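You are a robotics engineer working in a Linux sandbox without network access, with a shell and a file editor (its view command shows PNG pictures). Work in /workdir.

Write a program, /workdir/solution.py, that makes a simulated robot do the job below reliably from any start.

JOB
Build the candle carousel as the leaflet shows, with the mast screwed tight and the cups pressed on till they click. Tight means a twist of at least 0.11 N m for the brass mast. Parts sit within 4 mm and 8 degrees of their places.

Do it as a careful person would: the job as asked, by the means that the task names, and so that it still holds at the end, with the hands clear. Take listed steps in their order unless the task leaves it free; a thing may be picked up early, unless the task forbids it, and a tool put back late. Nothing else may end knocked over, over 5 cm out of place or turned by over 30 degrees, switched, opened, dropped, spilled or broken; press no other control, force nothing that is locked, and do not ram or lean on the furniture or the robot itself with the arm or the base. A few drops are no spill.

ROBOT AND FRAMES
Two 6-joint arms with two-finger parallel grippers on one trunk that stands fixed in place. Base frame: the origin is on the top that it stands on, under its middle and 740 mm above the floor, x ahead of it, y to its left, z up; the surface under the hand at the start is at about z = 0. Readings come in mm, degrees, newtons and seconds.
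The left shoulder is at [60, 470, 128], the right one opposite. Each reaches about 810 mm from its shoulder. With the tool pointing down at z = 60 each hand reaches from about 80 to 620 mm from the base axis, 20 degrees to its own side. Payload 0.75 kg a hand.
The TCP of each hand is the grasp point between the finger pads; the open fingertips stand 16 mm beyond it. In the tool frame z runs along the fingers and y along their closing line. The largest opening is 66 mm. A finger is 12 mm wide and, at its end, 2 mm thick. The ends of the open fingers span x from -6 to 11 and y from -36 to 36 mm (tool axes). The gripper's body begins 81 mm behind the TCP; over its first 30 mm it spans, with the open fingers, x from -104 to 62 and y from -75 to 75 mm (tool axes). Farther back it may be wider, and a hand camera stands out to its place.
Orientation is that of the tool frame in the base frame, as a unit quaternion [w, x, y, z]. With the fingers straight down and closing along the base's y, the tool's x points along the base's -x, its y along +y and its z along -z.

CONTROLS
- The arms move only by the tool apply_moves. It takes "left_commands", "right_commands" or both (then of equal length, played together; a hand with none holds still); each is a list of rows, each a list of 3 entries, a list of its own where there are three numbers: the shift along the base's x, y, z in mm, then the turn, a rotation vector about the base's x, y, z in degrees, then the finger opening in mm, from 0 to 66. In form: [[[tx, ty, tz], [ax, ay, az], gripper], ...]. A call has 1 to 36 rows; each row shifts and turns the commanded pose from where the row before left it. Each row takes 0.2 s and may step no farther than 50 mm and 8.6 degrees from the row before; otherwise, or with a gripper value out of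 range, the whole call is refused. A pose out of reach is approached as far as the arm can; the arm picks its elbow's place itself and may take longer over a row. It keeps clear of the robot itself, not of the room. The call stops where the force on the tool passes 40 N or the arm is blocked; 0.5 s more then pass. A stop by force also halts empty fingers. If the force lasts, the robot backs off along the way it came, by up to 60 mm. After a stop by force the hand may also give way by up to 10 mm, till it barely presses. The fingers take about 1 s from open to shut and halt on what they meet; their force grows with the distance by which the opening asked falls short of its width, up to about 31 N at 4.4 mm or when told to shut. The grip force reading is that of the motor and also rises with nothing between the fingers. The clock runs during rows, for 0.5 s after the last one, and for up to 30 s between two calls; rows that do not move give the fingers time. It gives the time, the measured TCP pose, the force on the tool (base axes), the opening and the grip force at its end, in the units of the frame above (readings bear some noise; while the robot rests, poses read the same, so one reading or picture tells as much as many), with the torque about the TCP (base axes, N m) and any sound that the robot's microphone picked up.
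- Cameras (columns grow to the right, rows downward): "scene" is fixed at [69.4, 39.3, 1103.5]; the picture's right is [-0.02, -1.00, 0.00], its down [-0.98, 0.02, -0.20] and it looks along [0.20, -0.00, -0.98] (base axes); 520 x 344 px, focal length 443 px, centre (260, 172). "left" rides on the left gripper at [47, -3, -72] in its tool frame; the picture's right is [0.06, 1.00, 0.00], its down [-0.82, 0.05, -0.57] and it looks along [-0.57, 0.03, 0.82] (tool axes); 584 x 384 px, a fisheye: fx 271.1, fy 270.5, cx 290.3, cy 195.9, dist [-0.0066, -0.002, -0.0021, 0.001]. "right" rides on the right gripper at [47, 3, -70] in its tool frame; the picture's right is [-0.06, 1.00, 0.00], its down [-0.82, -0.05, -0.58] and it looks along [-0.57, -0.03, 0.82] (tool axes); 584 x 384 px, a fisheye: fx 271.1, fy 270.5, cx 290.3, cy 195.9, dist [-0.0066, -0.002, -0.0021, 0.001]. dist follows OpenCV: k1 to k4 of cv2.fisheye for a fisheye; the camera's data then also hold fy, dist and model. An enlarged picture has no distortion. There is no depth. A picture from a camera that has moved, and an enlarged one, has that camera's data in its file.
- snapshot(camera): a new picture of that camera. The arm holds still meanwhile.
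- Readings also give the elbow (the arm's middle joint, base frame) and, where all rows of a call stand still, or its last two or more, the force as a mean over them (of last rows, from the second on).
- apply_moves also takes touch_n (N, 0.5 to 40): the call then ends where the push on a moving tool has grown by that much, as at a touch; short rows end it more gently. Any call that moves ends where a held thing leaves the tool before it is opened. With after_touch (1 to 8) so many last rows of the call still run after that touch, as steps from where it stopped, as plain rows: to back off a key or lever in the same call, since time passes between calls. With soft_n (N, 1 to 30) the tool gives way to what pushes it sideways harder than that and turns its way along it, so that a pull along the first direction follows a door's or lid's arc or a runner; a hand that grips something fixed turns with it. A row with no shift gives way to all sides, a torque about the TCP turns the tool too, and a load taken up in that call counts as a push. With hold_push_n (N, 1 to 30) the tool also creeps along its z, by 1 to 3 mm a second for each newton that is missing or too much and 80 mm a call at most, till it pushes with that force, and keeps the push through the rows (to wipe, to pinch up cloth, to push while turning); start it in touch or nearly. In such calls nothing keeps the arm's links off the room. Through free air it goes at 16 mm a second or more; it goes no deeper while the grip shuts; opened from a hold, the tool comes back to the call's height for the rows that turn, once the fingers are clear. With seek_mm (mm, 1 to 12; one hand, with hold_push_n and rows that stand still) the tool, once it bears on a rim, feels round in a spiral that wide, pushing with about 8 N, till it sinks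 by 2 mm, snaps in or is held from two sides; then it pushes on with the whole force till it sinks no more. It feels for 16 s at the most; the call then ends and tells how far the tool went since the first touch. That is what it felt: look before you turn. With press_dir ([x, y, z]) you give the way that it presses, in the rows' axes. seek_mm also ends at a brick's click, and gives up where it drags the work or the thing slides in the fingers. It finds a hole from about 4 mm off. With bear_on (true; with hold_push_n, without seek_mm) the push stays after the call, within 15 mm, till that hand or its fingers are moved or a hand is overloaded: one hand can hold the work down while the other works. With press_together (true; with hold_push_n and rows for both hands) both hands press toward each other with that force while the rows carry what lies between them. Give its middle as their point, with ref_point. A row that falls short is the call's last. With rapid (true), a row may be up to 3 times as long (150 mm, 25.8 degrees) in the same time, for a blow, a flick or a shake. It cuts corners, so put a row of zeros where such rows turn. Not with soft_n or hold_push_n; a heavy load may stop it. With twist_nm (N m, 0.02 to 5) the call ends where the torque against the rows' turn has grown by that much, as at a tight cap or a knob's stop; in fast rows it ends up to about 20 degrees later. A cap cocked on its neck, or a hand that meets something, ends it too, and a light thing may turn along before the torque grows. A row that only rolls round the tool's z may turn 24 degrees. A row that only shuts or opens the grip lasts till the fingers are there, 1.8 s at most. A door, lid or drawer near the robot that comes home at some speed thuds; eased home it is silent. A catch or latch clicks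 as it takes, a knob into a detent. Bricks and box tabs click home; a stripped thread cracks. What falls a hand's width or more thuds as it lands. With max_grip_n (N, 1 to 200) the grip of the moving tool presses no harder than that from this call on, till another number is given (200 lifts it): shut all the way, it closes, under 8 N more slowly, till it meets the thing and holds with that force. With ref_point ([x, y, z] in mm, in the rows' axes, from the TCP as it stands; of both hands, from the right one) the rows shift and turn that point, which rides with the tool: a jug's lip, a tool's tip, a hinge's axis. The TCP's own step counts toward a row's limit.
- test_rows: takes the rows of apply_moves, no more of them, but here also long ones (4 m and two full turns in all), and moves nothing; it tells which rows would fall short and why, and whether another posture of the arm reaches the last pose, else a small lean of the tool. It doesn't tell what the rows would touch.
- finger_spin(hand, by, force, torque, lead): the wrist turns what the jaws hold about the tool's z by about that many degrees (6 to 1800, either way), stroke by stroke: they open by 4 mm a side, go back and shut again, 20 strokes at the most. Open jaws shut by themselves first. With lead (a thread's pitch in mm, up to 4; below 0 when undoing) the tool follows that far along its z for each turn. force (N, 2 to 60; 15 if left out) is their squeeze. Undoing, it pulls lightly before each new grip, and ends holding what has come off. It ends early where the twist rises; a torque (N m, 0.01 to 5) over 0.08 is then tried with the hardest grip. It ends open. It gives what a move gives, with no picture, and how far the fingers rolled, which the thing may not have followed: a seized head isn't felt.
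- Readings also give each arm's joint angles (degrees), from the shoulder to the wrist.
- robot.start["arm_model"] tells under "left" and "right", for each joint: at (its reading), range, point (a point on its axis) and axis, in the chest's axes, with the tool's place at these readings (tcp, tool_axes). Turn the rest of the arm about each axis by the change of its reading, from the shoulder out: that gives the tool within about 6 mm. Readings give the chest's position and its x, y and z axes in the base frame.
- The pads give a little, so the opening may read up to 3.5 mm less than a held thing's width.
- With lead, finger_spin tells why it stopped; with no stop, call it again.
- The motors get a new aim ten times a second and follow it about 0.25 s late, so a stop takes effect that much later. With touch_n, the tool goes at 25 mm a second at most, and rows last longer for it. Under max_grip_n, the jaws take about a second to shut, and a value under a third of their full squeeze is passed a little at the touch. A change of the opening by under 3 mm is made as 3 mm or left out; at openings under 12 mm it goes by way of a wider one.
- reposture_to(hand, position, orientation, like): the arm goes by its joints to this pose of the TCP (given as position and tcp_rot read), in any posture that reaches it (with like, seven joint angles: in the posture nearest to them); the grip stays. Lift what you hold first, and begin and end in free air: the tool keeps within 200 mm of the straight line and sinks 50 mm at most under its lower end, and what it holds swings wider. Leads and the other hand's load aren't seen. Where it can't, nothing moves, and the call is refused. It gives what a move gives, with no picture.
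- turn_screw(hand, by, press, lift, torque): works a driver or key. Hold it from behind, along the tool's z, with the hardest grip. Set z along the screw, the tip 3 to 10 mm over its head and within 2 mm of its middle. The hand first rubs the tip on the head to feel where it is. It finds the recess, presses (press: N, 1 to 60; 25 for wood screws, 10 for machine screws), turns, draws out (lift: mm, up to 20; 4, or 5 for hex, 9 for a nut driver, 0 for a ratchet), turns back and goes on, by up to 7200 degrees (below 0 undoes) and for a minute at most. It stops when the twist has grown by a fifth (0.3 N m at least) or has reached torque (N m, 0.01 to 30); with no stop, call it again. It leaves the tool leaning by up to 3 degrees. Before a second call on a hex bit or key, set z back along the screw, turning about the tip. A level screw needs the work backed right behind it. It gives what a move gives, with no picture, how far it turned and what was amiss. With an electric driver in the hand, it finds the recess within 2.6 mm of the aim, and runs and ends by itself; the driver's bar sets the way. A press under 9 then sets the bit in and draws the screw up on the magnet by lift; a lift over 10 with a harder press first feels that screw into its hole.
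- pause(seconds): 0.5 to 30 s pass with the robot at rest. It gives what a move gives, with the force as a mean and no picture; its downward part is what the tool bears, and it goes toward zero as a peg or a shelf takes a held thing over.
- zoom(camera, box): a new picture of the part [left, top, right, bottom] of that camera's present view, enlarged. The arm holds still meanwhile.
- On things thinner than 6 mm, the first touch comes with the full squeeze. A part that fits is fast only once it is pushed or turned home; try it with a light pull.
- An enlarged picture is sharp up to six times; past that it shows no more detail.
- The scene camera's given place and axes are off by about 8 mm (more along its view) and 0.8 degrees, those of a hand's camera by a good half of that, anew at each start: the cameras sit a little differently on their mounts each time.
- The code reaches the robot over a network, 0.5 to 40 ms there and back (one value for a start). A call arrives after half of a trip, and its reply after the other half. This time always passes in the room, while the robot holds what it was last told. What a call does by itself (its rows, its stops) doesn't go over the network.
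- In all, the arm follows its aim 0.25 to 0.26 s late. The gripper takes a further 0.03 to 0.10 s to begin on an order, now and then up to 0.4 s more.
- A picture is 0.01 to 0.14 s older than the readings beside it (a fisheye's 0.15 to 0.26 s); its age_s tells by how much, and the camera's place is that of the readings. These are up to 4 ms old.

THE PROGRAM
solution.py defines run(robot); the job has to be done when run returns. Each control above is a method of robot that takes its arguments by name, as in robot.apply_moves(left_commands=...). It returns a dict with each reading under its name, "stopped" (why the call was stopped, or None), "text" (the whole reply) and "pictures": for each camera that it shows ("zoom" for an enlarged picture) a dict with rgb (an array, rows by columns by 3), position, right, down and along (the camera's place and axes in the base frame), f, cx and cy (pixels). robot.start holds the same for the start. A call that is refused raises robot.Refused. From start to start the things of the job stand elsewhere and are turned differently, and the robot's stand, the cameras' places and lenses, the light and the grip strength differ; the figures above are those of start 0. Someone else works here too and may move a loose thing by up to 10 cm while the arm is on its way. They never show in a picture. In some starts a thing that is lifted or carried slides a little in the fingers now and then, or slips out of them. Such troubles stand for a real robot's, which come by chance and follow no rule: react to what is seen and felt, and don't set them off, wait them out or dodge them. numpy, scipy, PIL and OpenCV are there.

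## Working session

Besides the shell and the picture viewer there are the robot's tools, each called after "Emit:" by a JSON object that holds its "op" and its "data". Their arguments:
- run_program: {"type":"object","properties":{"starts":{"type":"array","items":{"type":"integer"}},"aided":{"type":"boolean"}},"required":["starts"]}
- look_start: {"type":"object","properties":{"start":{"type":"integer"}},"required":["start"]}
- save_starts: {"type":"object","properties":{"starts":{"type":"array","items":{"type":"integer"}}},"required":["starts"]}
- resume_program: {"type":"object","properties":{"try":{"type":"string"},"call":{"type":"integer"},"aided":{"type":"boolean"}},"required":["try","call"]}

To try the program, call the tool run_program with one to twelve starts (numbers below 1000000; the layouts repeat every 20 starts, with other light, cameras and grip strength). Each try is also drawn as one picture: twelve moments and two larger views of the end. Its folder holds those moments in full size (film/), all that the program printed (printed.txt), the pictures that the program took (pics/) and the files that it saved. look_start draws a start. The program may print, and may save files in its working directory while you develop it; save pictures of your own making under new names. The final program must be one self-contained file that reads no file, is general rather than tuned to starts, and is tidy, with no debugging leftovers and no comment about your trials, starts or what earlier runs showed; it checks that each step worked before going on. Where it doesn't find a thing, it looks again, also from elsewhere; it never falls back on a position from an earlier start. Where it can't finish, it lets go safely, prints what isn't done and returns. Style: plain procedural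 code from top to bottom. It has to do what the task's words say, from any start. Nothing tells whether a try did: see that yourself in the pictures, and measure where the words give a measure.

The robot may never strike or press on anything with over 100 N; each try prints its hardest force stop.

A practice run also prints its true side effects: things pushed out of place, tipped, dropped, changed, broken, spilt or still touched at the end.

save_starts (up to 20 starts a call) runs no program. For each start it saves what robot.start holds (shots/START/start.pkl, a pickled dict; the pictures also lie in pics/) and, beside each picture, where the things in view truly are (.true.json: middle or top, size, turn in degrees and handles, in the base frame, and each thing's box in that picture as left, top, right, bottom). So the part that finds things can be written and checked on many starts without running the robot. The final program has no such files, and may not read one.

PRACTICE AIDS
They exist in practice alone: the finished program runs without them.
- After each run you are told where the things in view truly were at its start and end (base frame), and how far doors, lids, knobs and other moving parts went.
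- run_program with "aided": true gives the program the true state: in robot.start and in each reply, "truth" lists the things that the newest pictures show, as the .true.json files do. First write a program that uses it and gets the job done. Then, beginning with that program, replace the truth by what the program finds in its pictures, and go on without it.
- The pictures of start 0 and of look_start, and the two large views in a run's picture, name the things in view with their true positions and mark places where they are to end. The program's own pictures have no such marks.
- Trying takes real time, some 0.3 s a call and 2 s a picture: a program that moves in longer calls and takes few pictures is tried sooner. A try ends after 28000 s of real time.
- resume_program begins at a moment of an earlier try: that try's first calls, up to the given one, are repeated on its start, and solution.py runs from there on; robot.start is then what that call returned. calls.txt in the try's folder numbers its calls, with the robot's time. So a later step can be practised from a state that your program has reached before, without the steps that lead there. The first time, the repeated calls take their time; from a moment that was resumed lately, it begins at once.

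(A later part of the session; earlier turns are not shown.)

Emit:
{"op": "run_program", "data": {"starts": [0,1,3,7,12,15,16,17,18,19], "aided": true}}

```text
start 0: the program ran to its end; ended at 781 s after 662 calls; force stops 0; side effects: none; picture: runs/034_start0/film.png
truly, at the start (base frame, mm): chime candle middle [425.0, -190.0, 53.0], turned -90.0 degrees; chime candle middle [425.0, -240.0, 53.0], turned -90.0 degrees; chime candle middle [425.0, -290.0, 53.0], turned -90.0 degrees; brass fan wheel middle [425.0, 257.0, 29.0], turned -99.0 degrees; red star middle [265.0, 200.0, 43.0], turned -90.0 degrees; brass mast middle [295.0, 95.0, 84.0], turned -90.0 degrees; brass candle cup middle [293.0, -251.0, 24.0], turned 38.0 degrees; brass candle cup middle [169.0, -201.0, 19.0], turned 97.0 degrees; brass candle cup middle [355.0, -396.0, 24.0], turned 152.0 degrees; red iron base middle [355.0, -40.0, 21.0], turned -90.0 degrees
truly, at the end (base frame, mm): chime candle middle [425.0, -190.0, 53.0], turned -89.0 degrees; chime candle middle [425.0, -240.0, 53.0], turned -90.0 degrees; chime candle middle [425.0, -290.0, 53.0], turned -77.0 degrees; brass fan wheel middle [354.0, -40.0, 171.0], turned -176.0 degrees; red star middle [293.0, -169.0, 39.0], turned -90.0 degrees; brass mast middle [355.0, -40.0, 98.0], turned -82.0 degrees; brass candle cup middle [293.0, -251.0, 24.0], turned 38.0 degrees; brass candle cup middle [169.0, -201.0, 19.0], turned 96.0 degrees; brass candle cup middle [355.0, -396.0, 24.0], turned 152.0 degrees; red iron base middle [355.0, -40.0, 21.0], turned -90.0 degrees; green work board middle [445.0, -40.0, 18.0], turned -90.0 degrees; leaflet middle [599.0, -40.0, 142.0], turned -90.0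 degrees
CRASH or"], load_of(hand)) > 15:
                                                                                             ~~~~~~~^^^^^^
  File "solution.py", line 673, in load_of
    return name and (THINGS[name]["kind"], THINGS[name]["in hand"])
                     ~~~~~~^^^^^^
KeyError: 'candle 3'

start 1: the program ran to its end; ended at 836 s after 733 calls; force stops 0; side effects: none; picture: runs/034_start1/film.png
truly, at the start (base frame, mm): chime candle middle [425.0, -190.0, 53.0], turned -90.0 degrees; chime candle middle [425.0, -240.0, 53.0], turned -90.0 degrees; chime candle middle [425.0, -290.0, 53.0], turned -90.0 degrees; brass fan wheel middle [387.0, 122.0, 29.0], turned -92.0 degrees; red star middle [265.0, 200.0, 43.0], turned -90.0 degrees; brass mast middle [295.0, 95.0, 84.0], turned -90.0 degrees; brass candle cup middle [244.0, -123.0, 24.0], turned -6.0 degrees; brass candle cup middle [429.0, -357.0, 24.0], turned 177.0 degrees; brass candle cup middle [286.0, -256.0, 24.0], turned 59.0 degrees; red iron base middle [355.0, -40.0, 21.0], turned -90.0 degrees; green work board middle [445.0, -40.0, 18.0], turned -90.0 degrees; leaflet middle [599.0, -40.0, 142.0], turned -90.0 degrees
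truly, at the end (base frame, mm): chime candle middle [425.0, -190.0, 53.0], turned -90.0 degrees; chime candle middle [425.0, -240.0, 53.0], turned -90.0 degrees; chime candle middle [425.0, -290.0, 53.0], turned -90.0 degrees; brass fan wheel middle [352.0, -40.0, 171.0], turned -133.0 degrees; red star middle [324.0, -167.0, 14.0], turned -84.0 degrees; brass mast middle [353.0, -40.0, 98.0], turned -77.0 degrees; brass candle cup middle [244.0, -123.0, 24.0], turned -6.0 degrees; brass candle cup middle [429.0, -357.0, 24.0], turned 177.0 degrees; brass candle cup middle [286.0, -256.0, 24.0], turned 59.0 degrees; red iron base middle [353.0, -40.0, 21.0], turned -88.0 degrees; green work board middle [445.0, -40.0, 18.0], turned -90.0 degrees; leaflet middle [599.0, -40.0, 142.0], turned -90.0 degrees
CRASH or"], load_of(hand)) > 15:
                                                                                             ~~~~~~~^^^^^^
  File "solution.py", line 673, in load_of
    return name and (THINGS[name]["kind"], THINGS[name]["in hand"])
                     ~~~~~~^^^^^^
KeyError: 'candle 3'

start 3: the program ran to its end; ended at 821 s after 698 calls; force stops 0; side effects: none; picture: runs/034_start3/film.png
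truly, at the start (base frame, mm): chime candle middle [425.0, -140.0, 53.0], turned -90.0 degrees; chime candle middle [425.0, -190.0, 53.0], turned -90.0 degrees; chime candle middle [425.0, -240.0, 53.0], turned -90.0 degrees; brass fan wheel middle [430.0, 313.0, 29.0], turned -178.0 degrees; red star middle [265.0, 250.0, 43.0], turned -90.0 degrees; brass mast middle [295.0, 145.0, 84.0], turned -90.0 degrees; brass candle cup middle [452.0, -295.0, 24.0], turned -97.0 degrees; brass candle cup middle [238.0, 45.0, 24.0], turned 73.0 degrees; brass candle cup middle [350.0, -107.0, 24.0], turned 164.0 degrees; red iron base middle [355.0, 10.0, 21.0], turned -90.0 degrees; green work board middle [445.0, 10.0, 18.0], turned -90.0 degrees; leaflet middle [599.0, 10.0, 142.0], turned -90.0 degrees
truly, at the end (base frame, mm): chime candle middle [425.0, -140.0, 53.0], turned -90.0 degrees; chime candle middle [425.0, -190.0, 53.0], turned -90.0 degrees; chime candle middle [280.0, -360.0, 47.0], turned -84.0 degrees; brass fan wheel middle [353.0, 10.0, 171.0], turned 179.0 degrees; red star middle [265.0, 135.0, 14.0], turned -84.0 degrees; brass mast middle [353.0, 10.0, 98.0], turned -86.0 degrees; brass candle cup middle [452.0, -295.0, 24.0], turned -97.0 degrees; brass candle cup middle [403.0, 181.0, 24.0], turned 34.0 degrees; brass candle cup middle [350.0, -108.0, 24.0], turned 164.0 degrees; red iron base middle [353.0, 10.0, 21.0], turned -91.0 degrees; green work board middle [445.0, 10.0, 18.0], turned -90.0 degrees; leaflet middle [599.0, 10.0, 142.0], turned -90.0 degrees
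CRASH floor"], load_of(hand)) > 15:
                                                                                             ~~~~~~~^^^^^^
  File "solution.py", line 673, in load_of
    return name and (THINGS[name]["kind"], THINGS[name]["in hand"])
                     ~~~~~~^^^^^^
KeyError: 'cup 1'

start 7: the program ran to its end; ended at 636 s after 581 calls; force stops 0; side effects: none; picture: runs/034_start7/film.png
truly, at the start (base frame, mm): chime candle middle [425.0, -140.0, 53.0], turned -90.0 degrees; chime candle middle [425.0, -190.0, 53.0], turned -90.0 degrees; chime candle middle [425.0, -240.0, 53.0], turned -90.0 degrees; brass fan wheel middle [419.0, 341.0, 29.0], turned 121.0 degrees; red star middle [265.0, 250.0, 43.0], turned -90.0 degrees; brass mast middle [295.0, 145.0, 84.0], turned -90.0 degrees; brass candle cup middle [169.0, -230.0, 15.0], turned -19.0 degrees; brass candle cup middle [219.0, -132.0, 24.0], turned -142.0 degrees; brass candle cup middle [287.0, -100.0, 24.0], turned -175.0 degrees; red iron base middle [355.0, 10.0, 21.0], turned -90.0 degrees; green work board middle [445.0, 10.0, 18.0], turned -90.0 degrees; leaflet middle [599.0, 10.0, 142.0], turned -90.0 degrees
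truly, at the end (base frame, mm): chime candle middle [425.0, -140.0, 53.0], turned -90.0 degrees; chime candle middle [425.0, -190.0, 53.0], turned -90.0 degrees; chime candle middle [426.0, -239.0, 53.0], turned -76.0 degrees; brass fan wheel middle [351.0, 10.0, 171.0], turned 78.0 degrees; red star middle [256.0, 139.0, 14.0], turned -93.0 degrees; brass mast middle [351.0, 10.0, 98.0], turned -86.0 degrees; brass candle cup middle [169.0, -230.0, 15.0], turned -19.0 degrees; brass candle cup middle [219.0, -132.0, 24.0], turned -142.0 degrees; brass candle cup middle [287.0, -100.0, 24.0], turned -175.0 degrees; red iron base middle [351.0, 10.0, 21.0], turned -93.0 degrees; green work board middle [445.0, 10.0, 18.0], turned -90.0 degrees; leaflet middle [599.0, 10.0, 142.0], turned -90.0 degrees
CRASH or"], load_of(hand)) > 15:
                                                                                             ~~~~~~~^^^^^^
  File "solution.py", line 673, in load_of
    return name and (THINGS[name]["kind"], THINGS[name]["in hand"])
                     ~~~~~~^^^^^^
KeyError: 'candle 2'

start 12: the program ran to its end; ended at 706 s after 613 calls; force stops 0; side effects: none; picture: runs/034_start12/film.png
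truly, at the start (base frame, mm): chime candle middle [375.0, -140.0, 53.0], turned -90.0 degrees; chime candle middle [375.0, -190.0, 53.0], turned -90.0 degrees; chime candle middle [375.0, -240.0, 53.0], turned -90.0 degrees; brass fan wheel middle [355.0, 245.0, 29.0], turned -90.0 degrees; red star middle [215.0, 250.0, 43.0], turned -90.0 degrees; brass mast middle [245.0, 145.0, 84.0], turned -90.0 degrees; brass candle cup middle [300.0, -194.0, 24.0], turned 49.0 degrees; brass candle cup middle [160.0, -222.0, 24.0], turned -33.0 degrees; brass candle cup middle [185.0, -45.0, 24.0], turned 60.0 degrees; red iron base middle [305.0, 10.0, 21.0], turned -90.0 degrees; green work board middle [395.0, 10.0, 18.0], turned -90.0 degrees; leaflet middle [549.0, 10.0, 142.0], turned -90.0 degrees
truly, at the end (base frame, mm): chime candle middle [375.0, -140.0, 53.0], turned -90.0 degrees; chime candle middle [376.0, -190.0, 53.0], turned -92.0 degrees; chime candle middle [375.0, -240.0, 53.0], turned -90.0 degrees; brass fan wheel middle [304.0, 10.0, 171.0], turned -92.0 degrees; red star middle [216.0, 147.0, 14.0], turned 57.0 degrees; brass mast middle [305.0, 10.0, 98.0], turned -82.0 degrees; brass candle cup middle [300.0, -194.0, 24.0], turned 49.0 degrees; brass candle cup middle [160.0, -222.0, 24.0], turned -33.0 degrees; brass candle cup middle [185.0, -45.0, 24.0], turned 59.0 degrees; red iron base middle [305.0, 10.0, 21.0], turned -90.0 degrees; green work board middle [395.0, 10.0, 18.0], turned -90.0 degrees; leaflet middle [549.0, 10.0, 142.0], turned -90.0 degrees
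CRASH or"], load_of(hand)) > 15:
                                                                                             ~~~~~~~^^^^^^
  File "solution.py", line 673, in load_of
    return name and (THINGS[name]["kind"], THINGS[name]["in hand"])
                     ~~~~~~^^^^^^
KeyError: 'candle 1'

start 15: the program ran to its end; ended at 451 s after 317 calls; force stops 0; side effects: none; picture: runs/034_start15/film.png
truly, at the start (base frame, mm): chime candle middle [375.0, -140.0, 53.0], turned -90.0 degrees; chime candle middle [375.0, -190.0, 53.0], turned -90.0 degrees; chime candle middle [375.0, -240.0, 53.0], turned -90.0 degrees; brass fan wheel middle [314.0, 299.0, 29.0], turned 18.0 degrees; red star middle [215.0, 250.0, 43.0], turned -90.0 degrees; brass mast middle [245.0, 145.0, 84.0], turned -90.0 degrees; brass candle cup middle [362.0, 153.0, 24.0], turned -134.0 degrees; brass candle cup middle [307.0, -218.0, 24.0], turned -31.0 degrees; brass candle cup middle [118.0, -141.0, 15.0], turned -11.0 degrees; red iron base middle [305.0, 10.0, 21.0], turned -90.0 degrees; green work board middle [395.0, 10.0, 18.0], turned -90.0 degrees; leaflet middle [549.0, 10.0, 142.0], turned -90.0 degrees
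truly, at the end (base frame, mm): chime candle middle [364.0, -127.0, 73.0], turned -89.0 degrees; chime candle middle [298.0, -39.0, 61.0], turned -72.0 degrees; chime candle middle [333.0, -182.0, 15.0], turned -161.0 degrees; brass fan wheel middle [341.0, 90.0, 34.0], turned -48.0 degrees; red star middle [159.0, 113.0, 14.0], turned -13.0 degrees; brass mast middle [187.0, 75.0, 20.0], turned 14.0 degrees; brass candle cup middle [273.0, 202.0, 24.0], turned 133.0 degrees; brass candle cup middle [309.0, -200.0, 24.0], turned -41.0 degrees; brass candle cup middle [115.0, -13.0, 15.0], turned -7.0 degrees

start 16: the program ran to its end; ended at 677 s after 571 calls; force stops 0; side effects: none; picture: runs/034_start16/film.png
truly, at the start (base frame, mm): chime candle middle [375.0, -140.0, 53.0], turned -90.0 degrees; chime candle middle [375.0, -190.0, 53.0], turned -90.0 degrees; chime candle middle [375.0, -240.0, 53.0], turned -90.0 degrees; brass fan wheel middle [317.0, 344.0, 29.0], turned 4.0 degrees; red star middle [215.0, 250.0, 43.0], turned -90.0 degrees; brass mast middle [245.0, 145.0, 84.0], turned -90.0 degrees; brass candle cup middle [143.0, -241.0, 24.0], turned -170.0 degrees; brass candle cup middle [347.0, 127.0, 24.0], turned 36.0 degrees; brass candle cup middle [183.0, 1.0, 24.0], turned -140.0 degrees; red iron base middle [305.0, 10.0, 21.0], turned -90.0 degrees; green work board middle [395.0, 10.0, 18.0], turned -90.0 degrees; leaflet middle [549.0, 10.0, 142.0], turned -90.0 degrees
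truly, at the end (base frame, mm): chime candle middle [375.0, -140.0, 53.0], turned -90.0 degrees; chime candle middle [375.0, -190.0, 53.0], turned -90.0 degrees; chime candle middle [375.0, -240.0, 53.0], turned -101.0 degrees; brass fan wheel middle [303.0, 10.0, 171.0], turned -3.0 degrees; red star middle [211.0, 140.0, 14.0], turned 87.0 degrees; brass mast middle [302.0, 10.0, 98.0], turned -81.0 degrees; brass candle cup middle [143.0, -241.0, 24.0], turned -170.0 degrees; brass candle cup middle [347.0, 127.0, 24.0], turned 36.0 degrees; brass candle cup middle [183.0, 1.0, 24.0], turned -141.0 degrees; leaflet middle [549.0, 10.0, 142.0], turned -90.0 degrees; green work board middle [395.0, 10.0, 18.0], turned -90.0 degrees; red iron base middle [302.0, 10.0, 21.0], turned -92.0 degrees
CRASH or"], load_of(hand)) > 15:
                                                                                             ~~~~~~~^^^^^^
  File "solution.py", line 673, in load_of
    return name and (THINGS[name]["kind"], THINGS[name]["in hand"])
                     ~~~~~~^^^^^^
KeyError: 'candle 2'

start 17: the program ran to its end; ended at 732 s after 577 calls; force stops 0; side effects: carousel candle1 is still touched; picture: runs/034_start17/film.png
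truly, at the start (base frame, mm): chime candle middle [375.0, -140.0, 53.0], turned -90.0 degrees; chime candle middle [375.0, -190.0, 53.0], turned -90.0 degrees; chime candle middle [375.0, -240.0, 53.0], turned -90.0 degrees; brass fan wheel middle [363.0, 343.0, 29.0], turned 30.0 degrees; red star middle [215.0, 250.0, 43.0], turned -90.0 degrees; brass mast middle [245.0, 145.0, 84.0], turned -90.0 degrees; brass candle cup middle [356.0, 142.0, 24.0], turned 60.0 degrees; brass candle cup middle [300.0, -222.0, 24.0], turned -43.0 degrees; brass candle cup middle [274.0, -290.0, 24.0], turned -156.0 degrees; red iron base middle [305.0, 10.0, 21.0], turned -90.0 degrees; green work board middle [395.0, 10.0, 18.0], turned -90.0 degrees; leaflet middle [549.0, 10.0, 142.0], turned -90.0 degrees
truly, at the end (base frame, mm): chime candle middle [289.0, -351.0, 280.0], turned 69.0 degrees; chime candle middle [296.0, 314.0, 15.0], turned -156.0 degrees; brass fan wheel middle [305.0, 10.0, 171.0], turned -1.0 degrees; red star middle [273.0, 142.0, 14.0], turned 99.0 degrees; brass mast middle [305.0, 10.0, 98.0], turned -80.0 degrees; brass candle cup middle [356.0, 142.0, 24.0], turned 59.0 degrees; brass candle cup middle [300.0, -222.0, 24.0], turned -43.0 degrees; brass candle cup middle [274.0, -290.0, 24.0], turned -156.0 degrees; red iron base middle [305.0, 10.0, 21.0], turned -90.0 degrees; green work board middle [395.0, 10.0, 18.0], turned -90.0 degrees; leaflet middle [549.0, 10.0, 142.0], turned -90.0 degrees
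CRASH or"], load_of(hand)) > 15:
                                                                                             ~~~~~~~^^^^^^
  File "solution.py", line 673, in load_of
    return name and (THINGS[name]["kind"], THINGS[name]["in hand"])
                     ~~~~~~^^^^^^
KeyError: 'candle 1'

start 18: the program ran to its end; ended at 632 s after 618 calls; force stops 0; side effects: none; picture: runs/034_start18/film.png
truly, at the start (base frame, mm): chime candle middle [425.0, -90.0, 53.0], turned -90.0 degrees; chime candle middle [425.0, -140.0, 53.0], turned -90.0 degrees; chime candle middle [425.0, -190.0, 53.0], turned -90.0 degrees; brass fan wheel middle [361.0, 345.0, 29.0], turned 8.0 degrees; red star middle [265.0, 300.0, 43.0], turned -90.0 degrees; brass mast middle [295.0, 195.0, 84.0], turned -90.0 degrees; brass candle cup middle [200.0, 227.0, 24.0], turned 67.0 degrees; brass candle cup middle [360.0, -85.0, 24.0], turned 155.0 degrees; brass candle cup middle [365.0, -211.0, 24.0], turned 150.0 degrees; red iron base middle [355.0, 60.0, 21.0], turned -90.0 degrees; green work board middle [445.0, 60.0, 18.0], turned -90.0 degrees; leaflet middle [599.0, 60.0, 142.0], turned -90.0 degrees
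truly, at the end (base frame, mm): chime candle middle [425.0, -90.0, 53.0], turned -90.0 degrees; chime candle middle [425.0, -140.0, 53.0], turned -90.0 degrees; chime candle middle [425.0, -190.0, 53.0], turned -96.0 degrees; brass fan wheel middle [354.0, 60.0, 171.0], turned 0.0 degrees; red star middle [272.0, 188.0, 14.0], turned -87.0 degrees; brass mast middle [355.0, 60.0, 98.0], turned -82.0 degrees; brass candle cup middle [200.0, 227.0, 24.0], turned 67.0 degrees; brass candle cup middle [360.0, -85.0, 24.0], turned 155.0 degrees; brass candle cup middle [365.0, -211.0, 24.0], turned 150.0 degrees; green work board middle [445.0, 60.0, 18.0], turned -90.0 degrees; red iron base middle [355.0, 60.0, 21.0], turned -90.0 degrees; leaflet middle [599.0, 60.0, 142.0], turned -90.0 degrees
CRASH or"], load_of(hand)) > 15:
                                                                                             ~~~~~~~^^^^^^
  File "solution.py", line 673, in load_of
    return name and (THINGS[name]["kind"], THINGS[name]["in hand"])
                     ~~~~~~^^^^^^
KeyError: 'candle 2'

start 19: the program ran to its end; ended at 763 s after 651 calls; force stops 0; side effects: carousel candle2 is still touched; picture: runs/034_start19/film.png
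truly, at the start (base frame, mm): chime candle middle [425.0, -190.0, 53.0], turned -90.0 degrees; chime candle middle [425.0, -240.0, 53.0], turned -90.0 degrees; chime candle middle [425.0, -290.0, 53.0], turned -90.0 degrees; brass fan wheel middle [423.0, 265.0, 29.0], turned -18.0 degrees; red star middle [265.0, 200.0, 43.0], turned -90.0 degrees; brass mast middle [295.0, 95.0, 84.0], turned -90.0 degrees; brass candle cup middle [241.0, 93.0, 24.0], turned 153.0 degrees; brass candle cup middle [237.0, -222.0, 24.0], turned -29.0 degrees; brass candle cup middle [175.0, -68.0, 20.0], turned 20.0 degrees; red iron base middle [355.0, -40.0, 21.0], turned -90.0 degrees; green work board middle [445.0, -40.0, 18.0], turned -90.0 degrees; leaflet middle [599.0, -40.0, 142.0], turned -90.0 degrees
truly, at the end (base frame, mm): chime candle middle [425.0, -190.0, 53.0], turned -90.0 degrees; chime candle middle [425.0, -240.0, 53.0], turned -66.0 degrees; chime candle middle [279.0, 364.0, 281.0], turned 168.0 degrees; brass fan wheel middle [354.0, -40.0, 171.0], turned 2.0 degrees; red star middle [325.0, -170.0, 14.0], turned -89.0 degrees; brass mast middle [355.0, -40.0, 98.0], turned -82.0 degrees; brass candle cup middle [241.0, 93.0, 24.0], turned 153.0 degrees; brass candle cup middle [237.0, -222.0, 24.0], turned -29.0 degrees; brass candle cup middle [175.0, -68.0, 20.0], turned 20.0 degrees; green work board middle [445.0, -40.0, 18.0], turned -90.0 degrees; leaflet middle [599.0, -40.0, 142.0], turned -90.0 degrees; red iron base middle [355.0, -40.0, 21.0], turned -90.0 degrees
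CRASH or"], load_of(hand)) > 15:
                                                                                             ~~~~~~~^^^^^^
  File "solution.py", line 673, in load_of
    return name and (THINGS[name]["kind"], THINGS[name]["in hand"])
                     ~~~~~~^^^^^^
KeyError: 'candle 2'
```

```bash
cd /workdir; for s in 0 1 3 7 12 16 17 18 19; do echo "== $s: $(awk '/> mount \(star/{f=1} f&&/> balance_star/{n=$1} f&&/< balance_star/{printf "%d:", ($1-n)/3} f&&/< sits/{printf "%s ", substr($4,1,1)} /EXP done/{printf "(%s) ", $0~/None/?"None":$(NF-1)}' runs/034_start$s/log.txt)"; done; grep -h "EXP drop " runs/034_start*/log.txt | cut -c1-200; python3 dev/sum.py 34 | cut -c1-140 | grep -vE "sits False|FINAL|Trace|Error|^==|\^" | head -40
```

```text
== 0: 2:T (t0) 6:T (t0) 2:F 16:F 1:F 17:T (t0) 
== 1: 12:T (t0) 3:F 21:F 11:F 15:F 14:T (t0) 
== 3: 5:T (t0) 1:T (t0) 1:T (t0) 3:F 11:T (t0) 2:F 12:T (t2) 
== 7: 9:T (t0) 4:F 7:T (t0) 3:T (t0) 3:T (t6) 7:T (t0) 
== 12: 4:F 9:T (t0) 1:F 7:T (t0) 3:T (t5) 13:T (t0) 
== 16: 11:T (t0) 9:T (t0) 2:F 14:F 17:T (t0) 
== 17: 3:T (t0) 17:T (t0) 12:F 8:T (t0) 
== 18: 5:T (t0) 8:T (t0) 2:T (t0) 3:F 17:F 10:T (t0) 
== 19: 2:T (t0) 2:T (t6) 1:T (t0) 4:T (t0) 17:T (t0) 4:T (t0) 
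  95 EXP drop star [270.4 134.4 141.1] [([273.0, 132.0, 39.0], 0)]
 117 EXP drop fan [309.   83.8 165.3] [([320.0, 97.0, 38.0], 3)]
 169 EXP drop mast [256.1 114.1  53.7] [([186.0, 75.0, 20.0], 91)]
 191 EXP drop candle 2 [ 324.8 -140.   249.3] [([375.0, -140.0, 53.0], 0), ([375.0, -190.0, 53.0], 0), ([333.0, -182.0, 15.0], 90)]
 212 EXP drop candle 1 [297.5 -39.9 150.2] [([375.0, -140.0, 53.0], 0), ([298.0, -39.0, 61.0], 0), ([333.0, -182.0, 15.0], 90)]
 230 EXP drop candle 3 [ 363.5 -124.6   62.7] [([364.0, -127.0, 73.0], 0), ([298.0, -40.0, 61.0], 0), ([333.0, -182.0, 15.0], 90)]
 250 EXP drop cup 1 [ 307.8 -199.8   59.1] [([362.0, 154.0, 24.0], 0), ([309.0, -200.0, 24.0], 0), ([118.0, -141.0, 15.0], 1)]
 269 EXP drop cup 3 [221.3  -4.2  81.7] [([362.0, 154.0, 24.0], 0), ([309.0, -200.0, 24.0], 0), ([115.0, -13.0, 15.0], 0)]
 290 EXP drop cup 2 [328.5 112.7 137.9] [([273.0, 202.0, 24.0], 0), ([309.0, -200.0, 24.0], 0), ([115.0, -13.0, 15.0], 0)]
 672 EXP drop cup 3 [404.5 181.  292.9] [([452.0, -295.0, 24.0], 0), ([403.0, 181.0, 24.0], 0), ([350.0, -107.0, 24.0], 0)]
   90 > set_down (left [228.7 -38.5 7.9 0. 0. 0. ])
   116 > insert (right base [ 0. 0. 14.4] 0 hovers 2 
   609 !! apply_moves ['heard: thud']
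   629 sight #181 candle 1 0.23 d[ 2.5 -2. -0.7] tilt 11.5 at [ 415.7 -269.6 65.8] [425, -290, 53] y-77 t0 z15
   630 > find_again (candle 1)
   633 sight #182 candle 1 0.70 d[25.5 21.2 13.4] tilt 2.6 at [ 399. -256.8 160.2] [425, -240, 53] y-90 t0 z15
   633 < pick False
   635 > find_again (candle 1)
   638 sight #183 candle 1 0.95 d[48.5 -8.9 5.2] tilt 0.9 at [ 422. -286.9 14.4] [425, -290, 53] y-77 t0 z15
   654 sight #188 candle 3 0.40 d[-3.6 -4.8 -8.1] tilt 50.6 at [ 415.6 -188.7 53.3] [425, -190, 53] y-89 t0 z15
   655 > find_again (candle 3)
   658 sight #189 candle 3 0.39 d[ 7.1 6.4 -4.9] tilt 6.9 at [ 381. -159.7 114.8] [425, -190, 53] y-89 t0 z15
   661 sight #190 candle 3 0.30 d[ 5.5 -1.3 -2.2] tilt 5.0 at [ 377.3 -222.3 126.2] [425, -240, 53] y-90 t0 z15
   91 sight_load #33 0.87 d[ 0.5 -1.8 -24.8] turn 0.4 tilt 0.3 open 18.2 [294, 95, 105] y-85 t0 z30
   91 > set_down (left [231. -38.5 8. 0. 0. 0. ])
   704 !! apply_moves ['heard: thud']
   725 sight #214 candle 3 0.27 d[ 1.3 10.2 -1.6] tilt 21.9 at [ 450.3 -252.7 69.1] [425, -240, 53] y-90 t0 z15
   726 > find_again (candle 3)
   729 sight #215 candle 3 0.30 d[-4. 12.2 8.8] tilt 14.6 at [ 399.6 -292.9 160.7] [425, -290, 53] y-90 t0 z15
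   732 sight #216 candle 3 0.30 d[-3.1 -7.3 -4.6] tilt 25.7 at [ 372.8 -211.5 97.9] [425, -190, 53] y-90 t0 z15
   553 !! apply_moves ['heard: thud']
   574 sight #176 candle 3 0.33 d[ 3.1 -1.1 -0.6] tilt 22.6 at [ 423.4 -239. 64.4] [425, -240, 53] y-94 t0 z15
   575 > find_again (candle 3)
   578 sight #177 candle 3 0.63 d[ -1.4 -14.1 -6.6] tilt 10.1 at [ 402.6 -287.7 145.8] [425, -240, 53] y-94 t0 z15
   578 < pick False
   580 > find_again (candle 3)
   583 sight #178 candle 3 0.93 d[21.2 36.5 4.1] tilt 0.6 at [ 425.1 -237.2 14.3] [425, -240, 53] y-94 t0 z15
   600 travel FAILED left [ 441.3 -130.6 127.3 166.6 44.6 -29.5]
   600 < pick False
   600 travel FAILED left [ 440.9 -229. 127.8 165.9 44.3 -29.5]
   600 < pick False
   600 travel FAILED left [ 440.9 -229. 127.8 165.9 44.3 -29.5]
   600 < pick False
   600 travel FAILED left [ 440.9 -229. 127.8 165.9 44.3 -29.5]
   600 < pick False
   600 travel FAILED left [ 440.9 -229. 127.8 165.9 44.3 -29.5]
   600 < pick False
   600 travel FAILED left [ 440.9 -229. 127.8 165.9 44.3 -29.5]
   600 < pick False
   600 travel FAILED left [ 440.9 -229. 127.8 165.9 44.3 -29.5]
```

```bash
cd /workdir; cat build.sh; wc -l src/*; cat src/00_head* src/10_kin* src/20_move*
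```

```text
#!/bin/bash
cd /workdir; cat src/*.py > solution.py; for f in "$@"; do cat dev/$f.py >> solution.py; done; python3 -c "import ast;ast.parse(open('solution.py').read())"
   83 src/00_head.py
   64 src/10_kin.py
  123 src/20_move.py
  260 src/30_see.py
   54 src/35_shapes.py
  177 src/38_plan.py
   61 src/40_calib.py
  126 src/45_search.py
   56 src/47_start.py
  133 src/50_handle.py
  420 src/60_steps.py
 1557 total
"""Builds the candle carousel: mast, three cups, three candles, fan wheel, star.

Lengths are in mm, angles in degrees, poses are 4 x 4 matrices in the base frame.
"""
import itertools

import cv2
import numpy as np
from scipy.ndimage import gaussian_filter1d, maximum_filter1d
from scipy.optimize import least_squares
from scipy.spatial.transform import Rotation

HANDS = ("left", "right")
SIDE = {"left": 1, "right": -1}
UP = np.array([0.0, 0.0, 1.0])
RUN = {}        # the robot and its newest readings
ARM = {}        # for each hand: calibration, commanded pose, load
THINGS = {}     # for each thing found: its kind and pose


# ---------------------------------------------------------------- geometry

def unit(v):
    v = np.asarray(v, float)
    return v / (np.linalg.norm(v, axis=-1, keepdims=True) + 1e-12)


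def turn(vector):
    return Rotation.from_rotvec(np.radians(vector)).as_matrix()


def turn_of(matrix):
    return np.degrees(Rotation.from_matrix(matrix).as_rotvec())


def frame(position=(0, 0, 0), axes=np.eye(3)):
    pose = np.eye(4)
    pose[:3, :3], pose[:3, 3] = axes, position
    return pose


def inverse(pose):
    return frame(-pose[:3, :3].T @ pose[:3, 3], pose[:3, :3].T)


def carry(pose, points):
    return np.asarray(points, float) @ pose[:3, :3].T + pose[:3, 3]


def moved(pose, shift):
    return frame(pose[:3, 3] + shift, pose[:3, :3])


def twist(six):
    return frame(six[:3], turn(six[3:]))


def twist_of(pose):
    return np.r_[pose[:3, 3], turn_of(pose[:3, :3])]


def heading(azimuth):
    return np.array([np.cos(np.radians(azimuth)), np.sin(np.radians(azimuth)), 0.0])


def azimuth_of(vector):
    return np.degrees(np.arctan2(vector[1], vector[0]))


def angle_between(a, b):
    return np.degrees(np.arccos(np.clip(unit(a) @ unit(b), -1, 1)))


def swing(a, b):
    """The shortest turn that takes direction a to direction b."""
    return turn(unit(np.cross(a, b)) * angle_between(a, b))


def tool_axes(azimuth, lean):
    """Fingers down, then leant so that they point toward the azimuth; the camera trails."""
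    return turn([0, 0, azimuth]) @ turn([0, -lean, 0]) @ np.diag([-1.0, 1.0, -1.0])


# ---------------------------------------------------------------- the arms' kinematics

SHOULDER = {"left": np.array([60.0, 470.0, 128.0]), "right": np.array([60.0, -470.0, 128.0])}
UPPER_ARM, FOREARM, WRIST_TO_TCP = np.array([60.0, 0.0, 300.0]), 300.0, 200.0
FLANGE = np.array([[0.0, 0.0, 1.0], [0.0, 1.0, 0.0], [-1.0, 0.0, 0.0]])
JOINT_LOW = np.array([-165, -60, 14, -160, 14, -168])
JOINT_HIGH = np.array([165, 65, 160, 160, 119, 168])


def about(axis, angle):
    c, s = np.cos(np.radians(angle)), np.sin(np.radians(angle))
    i, j = (axis + 1) % 3, (axis + 2) % 3
    axes = np.eye(3)
    axes[i, i], axes[j, j], axes[j, i], axes[i, j] = c, c, s, -s
    return axes


def chain(hand, q):
    """The tool's pose, the elbow and the wrist at these joint angles."""
    axes = about(2, q[0]) @ about(1, q[1])
    elbow = SHOULDER[hand] + axes @ UPPER_ARM
    axes = axes @ about(1, q[2] - 90)
    wrist = elbow + FOREARM * axes[:, 0]
    axes = axes @ about(0, q[3]) @ about(1, q[4]) @ about(0, q[5])
    return frame(wrist + WRIST_TO_TCP * axes[:, 0], axes @ FLANGE), elbow, wrist


def solve(hand, pose):
    """Joint angles, elbow up, for a tool pose; the arm is stretched where the pose is too far."""
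    w = pose[:3, 3] - WRIST_TO_TCP * pose[:3, 2] - SHOULDER[hand]
    out, far, upper = np.hypot(w[0], w[1]), np.linalg.norm(w), np.linalg.norm(UPPER_ARM)
    rise = np.arctan2(w[2], out) + np.arccos(np.clip((upper**2 + far**2 - FOREARM**2) / (2 * upper * far), -1, 1))
    pitch = -np.degrees(np.arctan2(w[2] - upper * np.sin(rise), out - upper * np.cos(rise)))
    shoulder = np.degrees(np.arctan2(UPPER_ARM[2], UPPER_ARM[0]) - rise)
    m = (about(2, azimuth_of(w)) @ about(1, pitch)).T @ pose[:3, :3] @ FLANGE.T
    wrist = np.degrees([np.arctan2(m[1, 0], -m[2, 0]), np.arccos(np.clip(m[0, 0], -1, 1)), np.arctan2(m[0, 1], m[0, 2])])
    return np.r_[azimuth_of(w), shoulder, pitch - shoulder + 90, wrist]


def joint_error(q, errors):
    """True minus read joint angles: an offset for each joint, and sag by its lever."""
    fore = np.cos(np.radians(q[1] + q[2] - 90))
    upper = np.sin(np.radians(q[1] + 11))
    return errors[:6] + np.array([0, errors[6] * (upper + fore), errors[7] * fore, 0, 0, 0])


def read_pose(hand):
    w, x, y, z = RUN["read"][hand + "_tcp_rot"]
    return frame(RUN["read"][hand + "_position"], Rotation.from_quat([x, y, z, w]).as_matrix())


def true_joints(hand):
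    q = solve(hand, read_pose(hand))
    return q + joint_error(q, ARM[hand]["errors"])


def tool_pose(hand):
    return chain(hand, true_joints(hand))[0]


def opening(hand):
    return RUN["read"][hand + "_gripper_width"]


# ---------------------------------------------------------------- moving

JOINT_STEP = np.array([7.0, 6.0, 7.0, 12.0, 10.0, 14.0])
DEAD_BAND = np.array([0.11, 0.65, 0.27, 0.13, 0.16, 0.09])  # half the play that friction gives each joint
STIFFNESS = np.array([1.3, 5.5, 7.0, 1.2, 1.3, 0.15])       # N m for each degree that a joint lags
NIMBLE = np.array([0.1, 0.05, 0.15, 0.6, 0.6, 0.6])         # how readily each joint is used for small corrections


def call(name, **arguments):
    reply = getattr(RUN["robot"], name)(**arguments)
    if "clock" in reply:
        RUN["read"] = reply
    return reply


def anchor(hand):
    """Tells the arm its whole pose anew, in free air, since rows only ever add to the last command."""
    arm = ARM[hand]
    pose = chain(hand, arm["command"])[0]
    x, y, z, w = Rotation.from_matrix(pose[:3, :3]).as_quat()
    call("reposture_to", hand=hand, position=pose[:3, 3].tolist(), orientation=[w, x, y, z], like=RUN["read"][hand + "_joint angles"])
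    arm["anchored"] = True


def note_hanging(hand):
    """Notes by how much the command leads the joints while nothing touches the arm."""
    ARM[hand]["hanging"] = ARM[hand]["command"] - true_joints(hand) - ARM[hand]["slack"]


def play(hand, joints, grip=None, **options):
    """Commands these joint angles, a row each. Returns the last reply."""
    arm = ARM[hand]
    if grip is not None:
        arm["grip"] = float(grip)
    for first in range(0, len(joints), 36):
        way = np.array([arm["command"], *joints[first:first + 36]])
        poses = [chain(hand, q)[0] for q in way]
        rows = [[(b[:3, 3] - a[:3, 3]).round(3).tolist(), turn_of(b[:3, :3] @ a[:3, :3].T).round(3).tolist(), arm["grip"]]
                for a, b in zip(poses, poses[1:])]
        reply = call("apply_moves", **{hand + "_commands": rows}, **options)
        for step in np.diff(way, axis=0):
            arm["slack"] = np.clip(arm["slack"] + step, -DEAD_BAND, DEAD_BAND)
        arm["command"] = way[-1]
        if reply["stopped"]:
            arm.update(command=true_joints(hand) + arm["hanging"], slack=np.zeros(6), anchored=False)
            break
    return reply


def paced(hand, start, goals, speed=1.0):
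    """Rows from the start through the goals, small enough for the arm."""
    rows = []
    for goal in goals:
        count = max(1, int(np.ceil(np.max(np.abs(goal - start) / JOINT_STEP) / speed)))
        while True:
            steps = np.linspace(start, goal, count + 1)
            poses = [chain(hand, q)[0] for q in steps]
            sizes = [twist_of(inverse(a) @ b) for a, b in zip(poses, poses[1:])]
            if max(max(np.linalg.norm(s[:3]) / 40, np.linalg.norm(s[3:]) / 8) for s in sizes) <= speed:
                break
            count += 1 + count // 6
        rows += list(steps[1:])
        start = goal
    return rows


def follow(hand, path, speed=1.0, **options):
    """Goes through a path of true joint angles, leading each joint by its dead band."""
    arm = ARM[hand]
    before = true_joints(hand)
    bias = arm["command"] - before - arm["slack"]
    goals, lead = [], arm["slack"]
    for q in path:
        lead = np.where(np.abs(q - before) > 0.03 + 0.2 * DEAD_BAND, np.sign(q - before) * DEAD_BAND, lead)
        goals.append(q + bias + lead)
        before = q
    return play(hand, paced(hand, arm["command"], goals, speed), **options)


def line(hand, start, goal, step=12.0):
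    """Joint angles along the straight way between two tool poses."""
    change = turn_of(goal[:3, :3] @ start[:3, :3].T)
    shift = goal[:3, 3] - start[:3, 3]
    count = max(1, int(np.ceil(max(np.linalg.norm(shift) / step, np.linalg.norm(change) / 5))))
    return [solve(hand, frame(start[:3, 3] + shift * s, turn(change * s) @ start[:3, :3]))
            for s in np.arange(1, count + 1) / count]


def slide(hand, goal, step=12.0, **options):
    return follow(hand, line(hand, tool_pose(hand), goal, step), **options)


def wait(hand, rows=2, grip=None, **options):
    return play(hand, [ARM[hand]["command"]] * rows, grip, **options)


def miss_of(pose, goal, point):
    return np.r_[carry(goal, point) - carry(pose, point), turn_of(goal[:3, :3] @ pose[:3, :3].T)]


def nudge(hand, goal, point, height=1.2, tilt=1.2):
    """One small move that takes a point of the tool frame toward its goal, mostly by the nimble joints."""
    q, scale = true_joints(hand), np.array([0.15, 0.15, 0.4 * height, 0.5 * tilt, 0.5 * tilt, 0.8])
    miss, *nudged = [miss_of(chain(hand, q + step)[0], goal, point) / scale for step in (0, *0.01 * np.eye(6))]
    slopes = (miss - nudged).T / 0.01
    return follow(hand, [q + 0.85 * np.linalg.solve(slopes.T @ slopes + np.diag(NIMBLE**-2), slopes.T @ miss)])


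def settle(hand, goal, point, within=0.5, height=1.2, tilt=1.2, tries=7):
    """Nudges till the point is at its goal, and returns how far it is still off sideways."""
    for attempt in range(tries + 1):
        miss = miss_of(tool_pose(hand), goal, point)
        worst = max(np.hypot(*miss[:2]) / within, abs(miss[2]) / height, np.hypot(*miss[3:5]) / tilt)
        if attempt == tries or worst < 1 + 0.12 * attempt:
            return np.hypot(*miss[:2])
        nudge(hand, goal, point, height, tilt)


def lag_for(hand, force):
    """By how much the command has to lead the joints for the tool to push with this force."""
    q = true_joints(hand)
    levers = np.array([chain(hand, q + 0.01 * one)[0][:3, 3] - chain(hand, q)[0][:3, 3] for one in np.eye(6)])
    return levers @ force / np.radians(0.01) / 1000 / STIFFNESS
```

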